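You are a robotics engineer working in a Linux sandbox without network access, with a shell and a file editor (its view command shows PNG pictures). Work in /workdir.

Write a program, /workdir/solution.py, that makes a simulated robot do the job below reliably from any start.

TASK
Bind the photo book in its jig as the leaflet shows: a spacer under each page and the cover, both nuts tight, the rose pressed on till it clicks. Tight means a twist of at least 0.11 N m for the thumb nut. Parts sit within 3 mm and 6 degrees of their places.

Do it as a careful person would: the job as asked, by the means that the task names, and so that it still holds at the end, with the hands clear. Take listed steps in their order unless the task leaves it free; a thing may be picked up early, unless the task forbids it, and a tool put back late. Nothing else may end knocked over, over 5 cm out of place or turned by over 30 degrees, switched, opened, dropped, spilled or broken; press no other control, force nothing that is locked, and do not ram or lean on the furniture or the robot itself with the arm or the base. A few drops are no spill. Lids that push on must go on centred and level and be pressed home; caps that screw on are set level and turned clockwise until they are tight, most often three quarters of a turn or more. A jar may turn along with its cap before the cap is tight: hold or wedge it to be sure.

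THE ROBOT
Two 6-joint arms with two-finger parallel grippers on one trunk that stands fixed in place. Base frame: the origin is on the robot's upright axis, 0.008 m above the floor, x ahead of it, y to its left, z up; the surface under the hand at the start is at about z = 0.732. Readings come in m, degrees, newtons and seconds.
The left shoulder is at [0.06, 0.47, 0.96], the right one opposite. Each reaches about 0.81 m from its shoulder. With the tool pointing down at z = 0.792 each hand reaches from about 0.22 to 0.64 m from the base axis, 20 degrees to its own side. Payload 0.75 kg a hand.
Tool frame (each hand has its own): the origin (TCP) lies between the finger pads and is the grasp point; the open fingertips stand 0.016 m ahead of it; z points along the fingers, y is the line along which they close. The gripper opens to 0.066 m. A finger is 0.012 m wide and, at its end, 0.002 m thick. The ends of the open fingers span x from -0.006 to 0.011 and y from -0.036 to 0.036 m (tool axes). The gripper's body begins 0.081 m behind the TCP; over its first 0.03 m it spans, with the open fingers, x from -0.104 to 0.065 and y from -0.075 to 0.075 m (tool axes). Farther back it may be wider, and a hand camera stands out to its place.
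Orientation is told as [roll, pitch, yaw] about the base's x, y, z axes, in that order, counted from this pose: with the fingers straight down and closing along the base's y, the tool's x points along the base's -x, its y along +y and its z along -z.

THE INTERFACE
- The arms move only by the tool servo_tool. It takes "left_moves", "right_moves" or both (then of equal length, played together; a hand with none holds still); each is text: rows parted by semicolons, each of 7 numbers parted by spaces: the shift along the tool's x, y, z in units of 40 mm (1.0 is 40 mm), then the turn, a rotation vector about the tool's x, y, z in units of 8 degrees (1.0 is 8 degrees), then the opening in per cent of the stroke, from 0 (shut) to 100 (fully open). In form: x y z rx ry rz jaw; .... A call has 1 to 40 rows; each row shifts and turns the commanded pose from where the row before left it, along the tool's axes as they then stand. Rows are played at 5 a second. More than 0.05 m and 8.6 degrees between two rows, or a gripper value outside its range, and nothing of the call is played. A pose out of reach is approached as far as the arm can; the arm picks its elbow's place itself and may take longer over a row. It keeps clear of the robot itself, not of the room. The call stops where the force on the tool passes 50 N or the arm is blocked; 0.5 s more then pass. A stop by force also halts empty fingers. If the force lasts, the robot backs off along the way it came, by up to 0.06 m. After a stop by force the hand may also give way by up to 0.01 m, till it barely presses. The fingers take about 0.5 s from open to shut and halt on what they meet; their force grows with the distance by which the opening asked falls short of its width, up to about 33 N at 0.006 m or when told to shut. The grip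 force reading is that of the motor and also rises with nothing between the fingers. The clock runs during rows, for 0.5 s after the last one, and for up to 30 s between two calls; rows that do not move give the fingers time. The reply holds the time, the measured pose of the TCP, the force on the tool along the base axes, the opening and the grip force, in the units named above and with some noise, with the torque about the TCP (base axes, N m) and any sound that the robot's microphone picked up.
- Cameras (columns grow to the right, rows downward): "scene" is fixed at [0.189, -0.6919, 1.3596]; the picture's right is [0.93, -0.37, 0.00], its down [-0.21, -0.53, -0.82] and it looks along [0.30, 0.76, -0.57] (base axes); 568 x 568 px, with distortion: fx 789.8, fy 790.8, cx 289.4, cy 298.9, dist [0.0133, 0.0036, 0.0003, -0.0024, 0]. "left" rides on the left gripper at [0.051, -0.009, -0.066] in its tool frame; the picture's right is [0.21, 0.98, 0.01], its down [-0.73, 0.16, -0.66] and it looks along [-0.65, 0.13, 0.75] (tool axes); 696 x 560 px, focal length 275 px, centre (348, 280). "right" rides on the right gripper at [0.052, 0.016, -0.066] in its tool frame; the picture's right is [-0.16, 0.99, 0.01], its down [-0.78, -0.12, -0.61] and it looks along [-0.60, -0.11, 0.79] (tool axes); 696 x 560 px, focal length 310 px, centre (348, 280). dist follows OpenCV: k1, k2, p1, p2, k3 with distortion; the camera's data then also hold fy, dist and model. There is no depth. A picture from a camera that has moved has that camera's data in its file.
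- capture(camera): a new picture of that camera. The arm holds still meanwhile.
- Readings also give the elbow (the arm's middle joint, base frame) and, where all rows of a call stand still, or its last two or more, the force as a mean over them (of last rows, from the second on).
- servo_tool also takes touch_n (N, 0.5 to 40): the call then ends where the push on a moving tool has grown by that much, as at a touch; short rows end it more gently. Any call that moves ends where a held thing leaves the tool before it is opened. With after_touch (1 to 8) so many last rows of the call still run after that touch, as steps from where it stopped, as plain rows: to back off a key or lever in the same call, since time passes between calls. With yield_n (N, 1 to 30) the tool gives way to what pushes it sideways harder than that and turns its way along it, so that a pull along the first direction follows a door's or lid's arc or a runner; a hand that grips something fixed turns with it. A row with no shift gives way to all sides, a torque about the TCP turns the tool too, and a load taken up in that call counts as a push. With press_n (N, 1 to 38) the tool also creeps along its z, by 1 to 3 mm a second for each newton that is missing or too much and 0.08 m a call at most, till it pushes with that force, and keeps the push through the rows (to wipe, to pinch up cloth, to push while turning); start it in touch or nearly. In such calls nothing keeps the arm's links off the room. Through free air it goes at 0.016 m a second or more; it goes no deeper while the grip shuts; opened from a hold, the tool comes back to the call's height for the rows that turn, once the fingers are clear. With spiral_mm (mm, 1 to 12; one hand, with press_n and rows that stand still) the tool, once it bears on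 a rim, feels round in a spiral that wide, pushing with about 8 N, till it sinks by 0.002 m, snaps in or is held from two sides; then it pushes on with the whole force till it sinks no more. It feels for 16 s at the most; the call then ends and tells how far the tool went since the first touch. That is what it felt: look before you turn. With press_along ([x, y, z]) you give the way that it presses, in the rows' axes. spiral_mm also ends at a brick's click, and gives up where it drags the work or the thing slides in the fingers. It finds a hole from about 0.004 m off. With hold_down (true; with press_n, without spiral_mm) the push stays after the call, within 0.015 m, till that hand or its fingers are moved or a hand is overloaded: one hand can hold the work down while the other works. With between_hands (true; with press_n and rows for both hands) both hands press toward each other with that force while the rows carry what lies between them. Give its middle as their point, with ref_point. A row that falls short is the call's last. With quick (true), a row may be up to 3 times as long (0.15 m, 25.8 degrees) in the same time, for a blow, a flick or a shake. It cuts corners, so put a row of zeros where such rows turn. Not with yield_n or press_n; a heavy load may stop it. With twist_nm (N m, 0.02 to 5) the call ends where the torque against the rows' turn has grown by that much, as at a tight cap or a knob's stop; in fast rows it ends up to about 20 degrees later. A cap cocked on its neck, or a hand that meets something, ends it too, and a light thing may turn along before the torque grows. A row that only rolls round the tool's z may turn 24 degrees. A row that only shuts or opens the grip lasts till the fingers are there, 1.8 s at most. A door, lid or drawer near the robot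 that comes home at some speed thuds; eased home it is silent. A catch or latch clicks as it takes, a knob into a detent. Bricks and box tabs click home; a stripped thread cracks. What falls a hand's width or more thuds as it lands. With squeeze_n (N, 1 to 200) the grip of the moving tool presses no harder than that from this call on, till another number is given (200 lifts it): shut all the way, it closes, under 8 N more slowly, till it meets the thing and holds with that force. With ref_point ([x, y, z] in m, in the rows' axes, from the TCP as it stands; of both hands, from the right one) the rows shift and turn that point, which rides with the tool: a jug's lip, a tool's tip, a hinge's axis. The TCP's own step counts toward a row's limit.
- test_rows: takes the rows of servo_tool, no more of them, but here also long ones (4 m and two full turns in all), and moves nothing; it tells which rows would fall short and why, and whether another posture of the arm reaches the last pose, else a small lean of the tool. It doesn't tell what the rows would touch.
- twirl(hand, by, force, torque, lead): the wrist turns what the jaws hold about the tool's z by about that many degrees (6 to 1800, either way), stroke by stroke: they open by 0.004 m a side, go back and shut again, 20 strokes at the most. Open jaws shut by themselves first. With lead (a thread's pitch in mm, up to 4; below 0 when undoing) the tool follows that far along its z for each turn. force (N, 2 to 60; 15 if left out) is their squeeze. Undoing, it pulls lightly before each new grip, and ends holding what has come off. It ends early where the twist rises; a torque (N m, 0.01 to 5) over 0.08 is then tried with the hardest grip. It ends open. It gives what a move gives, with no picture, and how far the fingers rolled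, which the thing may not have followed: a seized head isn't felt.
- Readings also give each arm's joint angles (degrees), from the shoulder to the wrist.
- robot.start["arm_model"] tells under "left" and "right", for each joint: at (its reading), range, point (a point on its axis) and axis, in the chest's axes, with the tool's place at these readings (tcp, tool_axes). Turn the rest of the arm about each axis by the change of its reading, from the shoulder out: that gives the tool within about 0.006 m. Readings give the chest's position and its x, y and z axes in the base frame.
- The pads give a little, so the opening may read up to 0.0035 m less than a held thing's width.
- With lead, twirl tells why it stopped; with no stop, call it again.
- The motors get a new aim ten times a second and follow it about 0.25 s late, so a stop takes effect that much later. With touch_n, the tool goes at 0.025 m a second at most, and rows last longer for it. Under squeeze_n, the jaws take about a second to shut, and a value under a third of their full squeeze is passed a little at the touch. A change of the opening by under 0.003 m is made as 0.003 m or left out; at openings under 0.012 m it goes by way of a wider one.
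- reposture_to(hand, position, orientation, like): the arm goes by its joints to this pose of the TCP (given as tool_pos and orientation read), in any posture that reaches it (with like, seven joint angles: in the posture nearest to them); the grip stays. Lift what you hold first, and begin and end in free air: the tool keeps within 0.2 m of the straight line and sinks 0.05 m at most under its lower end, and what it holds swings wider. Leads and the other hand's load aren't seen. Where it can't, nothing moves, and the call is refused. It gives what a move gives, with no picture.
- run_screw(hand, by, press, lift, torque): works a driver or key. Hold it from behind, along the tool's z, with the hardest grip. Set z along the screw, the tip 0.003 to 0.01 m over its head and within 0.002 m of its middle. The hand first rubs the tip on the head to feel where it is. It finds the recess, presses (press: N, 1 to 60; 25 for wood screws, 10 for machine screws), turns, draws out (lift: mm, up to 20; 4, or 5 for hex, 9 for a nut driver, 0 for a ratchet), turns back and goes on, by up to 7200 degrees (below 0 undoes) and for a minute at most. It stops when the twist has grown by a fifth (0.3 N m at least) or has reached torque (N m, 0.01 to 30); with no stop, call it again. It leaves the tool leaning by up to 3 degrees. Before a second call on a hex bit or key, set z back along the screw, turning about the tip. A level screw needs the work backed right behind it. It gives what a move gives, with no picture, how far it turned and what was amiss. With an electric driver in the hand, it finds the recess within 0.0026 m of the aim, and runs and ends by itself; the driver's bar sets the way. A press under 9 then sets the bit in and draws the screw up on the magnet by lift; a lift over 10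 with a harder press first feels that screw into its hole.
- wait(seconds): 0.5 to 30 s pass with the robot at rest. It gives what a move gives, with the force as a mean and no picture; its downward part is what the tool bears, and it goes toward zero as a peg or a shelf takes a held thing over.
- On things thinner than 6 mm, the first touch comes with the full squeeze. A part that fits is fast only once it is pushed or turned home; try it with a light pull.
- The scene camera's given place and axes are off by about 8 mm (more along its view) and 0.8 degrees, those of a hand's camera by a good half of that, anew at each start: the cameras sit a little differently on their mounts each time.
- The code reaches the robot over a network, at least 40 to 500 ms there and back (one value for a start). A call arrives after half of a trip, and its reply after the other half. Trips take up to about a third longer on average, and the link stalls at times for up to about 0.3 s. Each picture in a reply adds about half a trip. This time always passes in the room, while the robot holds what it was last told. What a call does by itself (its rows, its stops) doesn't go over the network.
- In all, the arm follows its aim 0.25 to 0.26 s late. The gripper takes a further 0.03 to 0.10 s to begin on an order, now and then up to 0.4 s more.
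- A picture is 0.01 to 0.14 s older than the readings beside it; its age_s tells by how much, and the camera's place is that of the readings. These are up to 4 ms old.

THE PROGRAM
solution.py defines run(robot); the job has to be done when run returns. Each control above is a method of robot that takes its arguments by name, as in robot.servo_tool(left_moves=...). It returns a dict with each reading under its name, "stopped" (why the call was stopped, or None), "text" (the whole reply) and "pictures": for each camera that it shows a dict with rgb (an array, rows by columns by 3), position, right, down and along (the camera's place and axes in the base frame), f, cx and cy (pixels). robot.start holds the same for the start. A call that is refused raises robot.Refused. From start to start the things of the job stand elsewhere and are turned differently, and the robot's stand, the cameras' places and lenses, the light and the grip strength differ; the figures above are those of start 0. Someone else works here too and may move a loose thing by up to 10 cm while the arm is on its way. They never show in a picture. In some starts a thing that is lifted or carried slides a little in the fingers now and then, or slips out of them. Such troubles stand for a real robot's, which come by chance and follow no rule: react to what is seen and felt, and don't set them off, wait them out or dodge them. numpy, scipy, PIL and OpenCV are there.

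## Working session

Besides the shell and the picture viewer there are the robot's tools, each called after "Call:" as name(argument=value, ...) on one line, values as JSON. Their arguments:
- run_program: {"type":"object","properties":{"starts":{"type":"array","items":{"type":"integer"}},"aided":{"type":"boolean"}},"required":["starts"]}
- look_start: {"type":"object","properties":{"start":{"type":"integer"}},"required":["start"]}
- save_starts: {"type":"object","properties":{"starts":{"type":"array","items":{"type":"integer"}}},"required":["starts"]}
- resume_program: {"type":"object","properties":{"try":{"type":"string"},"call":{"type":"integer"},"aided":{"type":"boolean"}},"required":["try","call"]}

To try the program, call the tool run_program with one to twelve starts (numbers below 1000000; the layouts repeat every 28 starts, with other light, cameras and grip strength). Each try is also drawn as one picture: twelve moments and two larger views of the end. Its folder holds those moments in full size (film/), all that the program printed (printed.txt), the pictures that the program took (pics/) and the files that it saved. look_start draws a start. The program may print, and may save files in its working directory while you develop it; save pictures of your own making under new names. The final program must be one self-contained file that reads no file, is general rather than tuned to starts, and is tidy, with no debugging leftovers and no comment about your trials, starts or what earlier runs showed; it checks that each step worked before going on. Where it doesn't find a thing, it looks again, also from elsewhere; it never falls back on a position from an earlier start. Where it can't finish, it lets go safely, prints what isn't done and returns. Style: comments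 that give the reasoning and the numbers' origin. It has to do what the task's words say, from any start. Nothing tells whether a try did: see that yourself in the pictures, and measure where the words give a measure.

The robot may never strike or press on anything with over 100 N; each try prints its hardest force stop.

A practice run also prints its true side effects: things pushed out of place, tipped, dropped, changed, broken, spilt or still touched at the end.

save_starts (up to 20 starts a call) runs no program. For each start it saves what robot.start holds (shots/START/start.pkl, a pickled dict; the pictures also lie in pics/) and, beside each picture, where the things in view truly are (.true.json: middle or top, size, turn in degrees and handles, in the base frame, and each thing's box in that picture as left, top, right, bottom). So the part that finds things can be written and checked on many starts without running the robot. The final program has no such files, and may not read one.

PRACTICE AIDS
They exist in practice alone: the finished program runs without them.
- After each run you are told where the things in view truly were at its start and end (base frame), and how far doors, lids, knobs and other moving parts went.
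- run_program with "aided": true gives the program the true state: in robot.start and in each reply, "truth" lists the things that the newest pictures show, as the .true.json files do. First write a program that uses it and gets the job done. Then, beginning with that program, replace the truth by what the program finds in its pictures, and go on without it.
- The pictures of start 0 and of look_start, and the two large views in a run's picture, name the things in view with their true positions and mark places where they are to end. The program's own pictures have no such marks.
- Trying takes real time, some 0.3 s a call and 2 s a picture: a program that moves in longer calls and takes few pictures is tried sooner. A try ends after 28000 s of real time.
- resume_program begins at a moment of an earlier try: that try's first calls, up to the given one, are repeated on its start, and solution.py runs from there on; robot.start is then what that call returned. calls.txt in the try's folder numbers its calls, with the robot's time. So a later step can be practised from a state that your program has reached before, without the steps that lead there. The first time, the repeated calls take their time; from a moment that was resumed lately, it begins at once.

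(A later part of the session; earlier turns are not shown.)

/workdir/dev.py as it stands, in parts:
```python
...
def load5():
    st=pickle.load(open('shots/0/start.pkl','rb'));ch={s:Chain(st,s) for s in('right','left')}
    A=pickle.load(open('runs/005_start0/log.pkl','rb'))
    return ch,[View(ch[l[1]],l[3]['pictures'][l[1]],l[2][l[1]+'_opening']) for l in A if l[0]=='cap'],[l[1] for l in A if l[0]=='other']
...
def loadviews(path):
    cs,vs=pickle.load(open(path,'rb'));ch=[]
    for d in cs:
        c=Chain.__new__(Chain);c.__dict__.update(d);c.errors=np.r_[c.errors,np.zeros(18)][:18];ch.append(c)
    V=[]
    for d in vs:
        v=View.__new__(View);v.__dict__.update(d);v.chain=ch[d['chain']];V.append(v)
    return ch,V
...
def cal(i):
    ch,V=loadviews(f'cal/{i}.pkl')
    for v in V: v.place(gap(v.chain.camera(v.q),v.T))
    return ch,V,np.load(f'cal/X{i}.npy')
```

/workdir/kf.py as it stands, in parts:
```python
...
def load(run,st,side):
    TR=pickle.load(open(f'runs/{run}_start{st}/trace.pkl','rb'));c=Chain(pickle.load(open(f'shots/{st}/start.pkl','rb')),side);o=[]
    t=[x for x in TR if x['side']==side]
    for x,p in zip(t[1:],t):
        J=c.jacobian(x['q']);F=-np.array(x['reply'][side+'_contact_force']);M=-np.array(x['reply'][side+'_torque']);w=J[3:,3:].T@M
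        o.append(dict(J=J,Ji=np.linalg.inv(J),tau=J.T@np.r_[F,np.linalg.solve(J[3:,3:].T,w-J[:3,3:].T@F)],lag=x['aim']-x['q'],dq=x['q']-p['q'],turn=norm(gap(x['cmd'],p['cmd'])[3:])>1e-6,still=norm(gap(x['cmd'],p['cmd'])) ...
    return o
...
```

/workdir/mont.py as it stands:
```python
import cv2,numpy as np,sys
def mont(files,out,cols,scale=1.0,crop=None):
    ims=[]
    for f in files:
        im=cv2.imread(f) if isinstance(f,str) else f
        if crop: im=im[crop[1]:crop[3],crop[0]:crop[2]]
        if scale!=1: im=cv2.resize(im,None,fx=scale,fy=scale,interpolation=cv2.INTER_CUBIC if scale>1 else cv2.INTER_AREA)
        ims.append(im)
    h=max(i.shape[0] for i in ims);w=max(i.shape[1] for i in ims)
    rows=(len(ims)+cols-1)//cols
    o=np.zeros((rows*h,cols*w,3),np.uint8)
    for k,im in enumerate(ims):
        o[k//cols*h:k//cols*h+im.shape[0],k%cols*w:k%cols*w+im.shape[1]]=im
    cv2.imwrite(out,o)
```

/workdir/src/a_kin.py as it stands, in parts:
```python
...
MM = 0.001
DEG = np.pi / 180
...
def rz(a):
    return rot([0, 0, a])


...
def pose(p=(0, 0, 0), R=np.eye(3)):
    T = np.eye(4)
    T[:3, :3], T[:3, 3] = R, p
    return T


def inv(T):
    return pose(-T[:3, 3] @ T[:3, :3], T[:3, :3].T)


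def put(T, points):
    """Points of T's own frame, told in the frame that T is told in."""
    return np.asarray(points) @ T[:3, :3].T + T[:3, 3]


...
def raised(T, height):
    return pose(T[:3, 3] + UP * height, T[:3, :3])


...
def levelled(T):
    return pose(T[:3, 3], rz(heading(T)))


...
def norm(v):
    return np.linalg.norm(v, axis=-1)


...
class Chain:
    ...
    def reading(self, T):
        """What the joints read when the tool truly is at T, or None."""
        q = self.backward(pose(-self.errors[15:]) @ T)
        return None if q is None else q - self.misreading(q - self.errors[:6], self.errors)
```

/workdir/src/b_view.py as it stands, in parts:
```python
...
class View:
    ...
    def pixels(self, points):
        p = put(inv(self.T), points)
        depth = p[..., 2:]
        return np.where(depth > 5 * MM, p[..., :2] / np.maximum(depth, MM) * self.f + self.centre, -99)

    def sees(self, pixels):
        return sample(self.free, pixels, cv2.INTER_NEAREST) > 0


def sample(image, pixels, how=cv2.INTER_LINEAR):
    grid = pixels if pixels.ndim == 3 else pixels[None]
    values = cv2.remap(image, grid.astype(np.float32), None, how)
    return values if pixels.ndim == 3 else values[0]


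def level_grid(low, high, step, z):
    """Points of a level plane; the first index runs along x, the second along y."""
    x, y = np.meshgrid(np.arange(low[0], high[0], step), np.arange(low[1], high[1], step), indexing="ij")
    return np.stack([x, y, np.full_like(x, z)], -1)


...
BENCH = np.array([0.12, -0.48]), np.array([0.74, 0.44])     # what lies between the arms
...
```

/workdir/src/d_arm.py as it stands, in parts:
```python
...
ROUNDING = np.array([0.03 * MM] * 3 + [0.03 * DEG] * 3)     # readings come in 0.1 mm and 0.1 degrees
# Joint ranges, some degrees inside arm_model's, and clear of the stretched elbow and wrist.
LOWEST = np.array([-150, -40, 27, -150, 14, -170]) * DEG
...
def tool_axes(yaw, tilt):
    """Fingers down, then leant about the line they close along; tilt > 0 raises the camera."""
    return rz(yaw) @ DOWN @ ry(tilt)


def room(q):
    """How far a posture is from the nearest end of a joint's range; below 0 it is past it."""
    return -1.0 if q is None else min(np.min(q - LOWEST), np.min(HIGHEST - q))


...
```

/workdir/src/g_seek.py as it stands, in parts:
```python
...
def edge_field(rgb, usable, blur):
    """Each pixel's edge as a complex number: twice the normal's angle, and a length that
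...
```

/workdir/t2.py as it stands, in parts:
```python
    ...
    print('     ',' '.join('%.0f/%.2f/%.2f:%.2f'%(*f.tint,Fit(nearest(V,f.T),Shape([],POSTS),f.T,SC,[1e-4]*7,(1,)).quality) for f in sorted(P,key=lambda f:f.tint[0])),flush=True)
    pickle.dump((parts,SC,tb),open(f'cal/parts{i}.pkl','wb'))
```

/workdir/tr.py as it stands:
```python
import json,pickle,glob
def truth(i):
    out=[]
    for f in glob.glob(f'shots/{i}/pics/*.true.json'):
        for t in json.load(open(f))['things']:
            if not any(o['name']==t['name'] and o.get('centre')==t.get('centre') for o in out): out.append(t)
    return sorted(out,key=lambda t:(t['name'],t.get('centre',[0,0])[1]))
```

```bash
cd /workdir && cat > t3.py <<'E'
from dev import *
TIPS=np.array([[-1.7,0,16.2],[8.1,0,16.2]])*MM
def grip_pose(along,flip,tilt,depth):
    R=tool_axes(flip,tilt);c=TIPS@R.T;w=.5-.42*np.clip(tilt/(20*DEG),-1,1);m=c[0]*(1-w)+c[1]*w
    return pose([along-m[0],-m[1],-depth-c[:,2].min()],R)
BOX={'page':[(0,0,-1.5,55,29,1.5),(0,-10,2,45,15,2)],'cover':[(0,0,-1.5,55,29,1.5)],'spacer':[(0,0,-2,55,8,2)],'nut':[(0,0,-6,8,8,6)],'rose':[(0,0,-8,10,10,8)]}
def fpts(op):
    return np.array([[x,s*(op/2+y*(2.6+.44*h)),16.2-h] for h in(0,2,4,7,10,15) for x in np.linspace(-1.7-.38*h,8.1+.2*h,5) for y in(0,1) for s in(1,-1)])*MM
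def dist(P,k,T,SC):
    p=put(inv(T),P)/MM/SC;o=9e9
    for b in BOX[k]:
        d=abs(p-b[:3])-b[3:];d[:,2]=p[:,2]-b[2]-b[5];d[:,2]=np.where(d[:,2]<0,-9,d[:,2]);o=min(o,(norm(np.maximum(d,0))+np.minimum(d.max(1),0)).min())
    return o
for i in range(18):
    ch,V=loadviews(f'cal/{i}.pkl');parts,SC,tb=pickle.load(open(f'cal/parts{i}.pkl','rb'))
    back=min([p for p in parts if p[0]=='page'],key=lambda p:p[1][2,3]);parts=[p for p in parts if p is not back];book=levelled(back[1]);o=f'{i:2d} {book[:2,3]} '
    for p in parts:
        k,T=p[:2]
        if k not in('page','cover'):continue
        best=[]
        for ai,c in enumerate(ch):
          for flip in(0,np.pi):
            for u in(-40,-30,-20,-10,0,10,20,30,40):
              for tilt in range(-10,41,5):
                G=grip_pose(u*MM,flip,tilt*DEG,3.3*MM)
                r=min(room(c.reading(X@G)) for X in(T,raised(book,.007)))
                if r<0: continue
                cl=min(dist(put(T@G,fpts(58*SC+4)),q[0],q[1],SC) for q in parts if q is not p)
                best.append((min(r/DEG,5)+min(cl,2)*2-abs(tilt-22)/8-abs(u)/30,'RL'[ai],tilt,u*(1 if flip else -1),r/DEG,cl))
        o+=' | %s t%3d u%3d r%2.0f c%2.0f'%max(best)[1:] if best else ' | NONE %s '%T[:2,3]
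    S=[p for p in parts if p[0]=='spacer'];o+='\n        '
    while S:
        best=[]
        for n,p in enumerate(S):
          T=p[1]
          for flip in(0,np.pi):
            for u in range(-50,51,10):
              for tilt in range(0,41,10):
                G=grip_pose(u*MM,flip,tilt*DEG,4*MM)
                r=max(min(room(c.reading(T@G)),max(room(c.reading(book@pose([0,.02,.004],rz(a))@G)) for a in(0,np.pi))) for c in ch)
                if r<0:continue
                cl=min([dist(put(T@G,fpts(16*SC+4)),q[0],q[1],SC) for q in S if q is not p]+[20])
                best.append((min(r/DEG,5)+min(cl,2)*2-abs(tilt-22)/8-abs(u)/30,n,tilt,u*(1 if flip else -1),r/DEG,cl))
        if not best: o+=' NONE '+str([p[1][:2,3] for p in S]);break
        b=max(best);S.pop(b[1]);o+=' | %d t%3d u%3d r%2.0f c%4.1f'%b[1:]
    print(o,flush=True)
E
python t3.py
```

```text
 0 [ 0.48 -0.04]  | R t 20 u  0 r10 c14 | L t 25 u-30 r 6 c14 | R t 20 u  0 r10 c25 | L t 25 u-30 r 6 c15 | L t 25 u-30 r 6 c33
         | 4 t 20 u  0 r 5 c 2.1 | 3 t 20 u  0 r 5 c13.3 | 2 t 20 u  0 r 5 c20.0 | 1 t 20 u  0 r 5 c20.0 | 0 t 20 u  0 r 5 c20.0
 1 [0.48 0.03]  | NONE [ 0.5  -0.16]  | R t 30 u-40 r 6 c21 | L t 20 u  0 r11 c21 | L t 20 u  0 r11 c21 | L t 20 u  0 r11 c22
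         | 3 t 20 u  0 r 7 c 6.0 | 1 t 20 u  0 r 7 c20.0 | 0 t 20 u  0 r 7 c20.0 | 1 t 20 u  0 r 7 c-0.5 | 0 t 20 u  0 r 7 c20.0
 2 [0.49 0.04]  | R t 30 u-40 r 6 c12 | L t 20 u  0 r10 c29 | L t 20 u  0 r10 c27 | R t 30 u-40 r 6 c27 | R t 30 u-40 r 6 c11
         | 4 t 20 u  0 r 6 c 5.6 | 3 t 20 u  0 r 6 c20.0 | 1 t 20 u  0 r 6 c20.0 | 0 t 20 u  0 r 6 c20.0 | 0 t 20 u-30 r 5 c20.0
 3 [0.45 0.01]  | R t 20 u  0 r 7 c22 | L t 20 u  0 r11 c18 | R t 20 u  0 r 7 c19 | L t 20 u  0 r 5 c18 | L t 20 u  0 r11 c31
         | 4 t 20 u  0 r 7 c14.1 | 3 t 20 u  0 r 7 c18.7 | 2 t 20 u  0 r 7 c20.0 | 1 t 20 u  0 r 7 c20.0 | 0 t 20 u-10 r 5 c20.0
 4 [ 0.44 -0.03]  | L t 20 u  0 r 7 c25 | L t 20 u  0 r 7 c32 | R t 20 u  0 r11 c30 | L t 20 u  0 r 7 c23 | R t 20 u  0 r15 c36
         | 4 t 20 u  0 r12 c10.7 | 3 t 20 u  0 r12 c15.4 | 2 t 20 u  0 r12 c20.0 | 1 t 20 u  0 r12 c20.0 | 0 t 20 u  0 r12 c20.0
 5 [0.46 0.02]  | R t 25 u  0 r 5 c17 | L t 20 u  0 r12 c20 | L t 20 u  0 r12 c16 | R t 25 u  0 r 5 c15 | L t 20 u  0 r12 c19
         | 4 t 20 u  0 r 9 c20.0 | 2 t 20 u  0 r 9 c11.0 | 1 t 20 u  0 r 7 c 6.3 | 0 t 20 u  0 r 9 c20.0 | 0 t 20 u-40 r 5 c20.0
 6 [0.5 0. ]  | R t 30 u  0 r 5 c43 | L t 25 u-20 r 6 c15 | L t 25 u-20 r 6 c14 | L t 25 u-20 r 6 c23 | R t 30 u  0 r 5 c45
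         | 3 t 30 u-30 r 6 c 5.9 | 2 t 30 u-30 r 6 c20.0 | 1 t 30 u-30 r 6 c20.0 | 0 t 30 u-30 r 6 c20.0
 7 [0.48 0.08]  | L t 20 u  0 r19 c20 | L t 20 u  0 r19 c21 | NONE [ 0.48 -0.1 ]  | L t 25 u-10 r 5 c28 | L t 20 u  0 r17 c23
         | 4 t 20 u  0 r15 c 8.0 | 3 t 20 u  0 r15 c18.9 | 2 t 20 u  0 r15 c20.0 | 1 t 20 u  0 r15 c20.0 | 0 t 20 u  0 r15 c20.0
 8 [0.54 0.  ]  | R t 35 u-40 r 3 c17 | R t 30 u-40 r 1 c16 | L t 30 u-40 r 5 c17 | L t 30 u-40 r 5 c45 | L t 30 u-40 r 5 c15
         | 3 t 40 u-50 r 4 c 2.4 | 1 t 40 u-50 r 4 c20.0 | 0 t 40 u-50 r 4 c20.0 NONE [array([ 0.41, -0.1 ]), array([ 0.41, -0.04])]
 9 [ 0.48 -0.04]  | R t 20 u  0 r11 c19 | L t 25 u-20 r 5 c 8 | R t 20 u  0 r11 c18 | L t 25 u-20 r 5 c10 | L t 25 u-20 r 5 c11
         | 4 t 20 u  0 r 6 c20.0 | 3 t 20 u  0 r 6 c20.0 | 0 t 20 u  0 r 6 c10.9 | 1 t 40 u-50 r13 c 2.4 | 0 t 20 u  0 r 6 c20.0
10 [ 0.52 -0.12]  | R t 20 u  0 r12 c21 | R t 30 u-40 r 5 c11 | NONE [0.56 0.08]  | R t 20 u  0 r14 c19 | NONE [0.4  0.13] 
         | 3 t 20 u  0 r11 c20.0 | 1 t 20 u  0 r11 c17.3 | 0 t 20 u  0 r11 c20.0 | 0 t 10 u-50 r10 c-0.2 | 0 t 20 u  0 r11 c20.0
11 [ 0.51 -0.15]  | R t 20 u  0 r 5 c31 | NONE [0.5  0.06]  | NONE [0.59 0.07]  | R t 20 u  0 r20 c24 | R t 20 u  0 r20 c23
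         | 4 t 20 u  0 r17 c11.1 | 3 t 20 u  0 r17 c17.9 | 2 t 20 u  0 r17 c20.0 | 1 t 20 u  0 r17 c20.0 | 0 t 20 u  0 r17 c20.0
12 [0.51 0.05]  | L t 20 u  0 r 8 c17 | L t 30 u-40 r 7 c21 | NONE [ 0.46 -0.14]  | L t 20 u  0 r 8 c31 | L t 20 u  0 r 8 c19
         | 4 t 20 u-20 r 6 c11.4 | 3 t 20 u-20 r 6 c20.0 | 2 t 20 u-20 r 6 c14.9 | 1 t 20 u-20 r 6 c20.0 | 0 t 20 u-20 r 6 c20.0
13 [ 0.41 -0.04]  | L t 20 u  0 r 9 c16 | R t 20 u  0 r21 c27 | R t 20 u  0 r21 c26 | L t 25 u  0 r 6 c14 | L t 20 u  0 r 9 c24
         | 3 t 20 u  0 r18 c15.4 | 2 t 20 u  0 r18 c17.4 | 1 t 20 u  0 r18 c20.0 | 0 t 20 u  0 r15 c20.0 NONE [array([0.62, 0.38])]
14 [0.45 0.  ]  | L t 20 u  0 r10 c19 | R t 20 u  0 r11 c36 | R t 20 u  0 r11 c37 | L t 20 u  0 r10 c18 | L t 20 u  0 r10 c41
         | 4 t 20 u  0 r 5 c 7.4 | 3 t 20 u  0 r 7 c20.0 | 2 t 20 u  0 r 5 c20.0 | 1 t 20 u  0 r 7 c20.0 | 0 t 20 u  0 r 7 c20.0
15 [ 0.46 -0.11]  | R t 20 u  0 r 6 c12 | R t 40 u-40 r 0 c13 | NONE [0.4  0.11]  | R t 20 u  0 r15 c17 | R t 20 u  0 r 8 c17
         | 4 t 20 u  0 r19 c12.6 | 3 t 20 u  0 r14 c 9.2 | 2 t 20 u  0 r19 c 6.4 | 1 t 20 u  0 r19 c20.0 | 0 t 20 u  0 r19 c20.0
16 [0.52 0.02]  | R t 40 u-40 r 0 c 7 | L t 25 u  0 r 2 c32 | R t 40 u-40 r 0 c12 | L t 25 u-10 r 6 c24 | L t 25 u-10 r 6 c23
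         | 4 t 30 u-20 r 5 c18.2 | 2 t 30 u-20 r 5 c20.0 | 1 t 30 u-20 r 5 c20.0 | 1 t 20 u-40 r 2 c20.0 NONE [array([ 0.37, -0.11])]
17 [0.44 0.07]  | L t 25 u-20 r 5 c25 | L t 20 u  0 r16 c37 | L t 20 u  0 r21 c33 | L t 20 u  0 r21 c26 | L t 35 u  0 r 7 c28
         | 4 t 20 u  0 r11 c 2.4 | 3 t 20 u  0 r18 c20.0 | 2 t 20 u  0 r18 c12.5 | 1 t 20 u  0 r18 c20.0 | 0 t 20 u  0 r18 c20.0
```

```bash
cd /workdir && cat > t.py <<'E'
from dev import *
from tr import truth
st=pickle.load(open('shots/0/start.pkl','rb'));print(st['arm_model']['left']['range'])
H={}
for i in range(18):
    for t in truth(i):
        if 'size' in t: H.setdefault(t['name'],[]).append(t['size'][2])
print({k:(len(v),max(v)) for k,v in H.items()})
def edges_at(V,z,step=2*MM):
    g=level_grid(*BENCH,step,z);F=[];W=[]
    for v in V:
        px=v.pixels(g);s=v.T[:3,3]-g;ok=(v.sees(px)&(s[...,2]>.6*norm(s))).astype(np.uint8)
        sm=cv2.GaussianBlur(v.rgb,(0,0),.35*step*v.f/(v.T[2,3]-z))
        F.append(edge_field(sample(sm,px),ok,.6)@[1,1j]);W.append(ok)
    return np.array(F),np.sum(W,0)
ims=[]
for i in (0,5,11,12,13,16):
    ch,V,X=cal(i);parts,SC,tb=pickle.load(open(f'cal/parts{i}.pkl','rb'));t=time.time()
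    F,W=edges_at(V,tb);busy=abs(F).sum(0)/np.maximum(W,1)
    hs=np.arange(0,70,3);A=[]
    for h in hs: F,W=edges_at(V,tb+h*MM);A.append(cv2.blur((abs(F.sum(0))**2-(abs(F)**2).sum(0))/np.maximum(W*(W-1),12),(9,9)))
    A=np.array(A);hm=hs[A.argmax(0)]*(A.max(0)>.06);print(time.time()-t)
    ims+=[cv2.applyColorMap(np.clip(busy*500,0,255).astype(np.uint8)[::-1,::-1],cv2.COLORMAP_JET),cv2.applyColorMap(np.clip(hm*3.6,0,255).astype(np.uint8)[::-1,::-1],cv2.COLORMAP_JET)]
mont(ims,'v/a.png',4)
E
python t.py
```

```text
[[-175.0, 175.0], [-104.0, 70.0], [0.0, 0.0], [2.0, 178.0], [-175.0, 175.0], [-105.0, 126.0], [-175.0, 175.0]]
{'book cover': (18, 0.008), 'book page': (72, 0.007), 'chimney': (1, 0.032), 'rose button': (18, 0.016), 'rose pot': (4, 0.032), 'spacer strip': (90, 0.004), 'thumb nut': (36, 0.012), 'board rest': (26, 0.011), 'book back board': (1, 0.047), 'lace reel': (4, 0.018), 'dress form': (6, 0.034), 'shop counter': (1, 0.03)}
8.198336362838745
7.68420672416687
7.787399053573608
8.198759078979492
8.110543966293335
7.999377965927124
```

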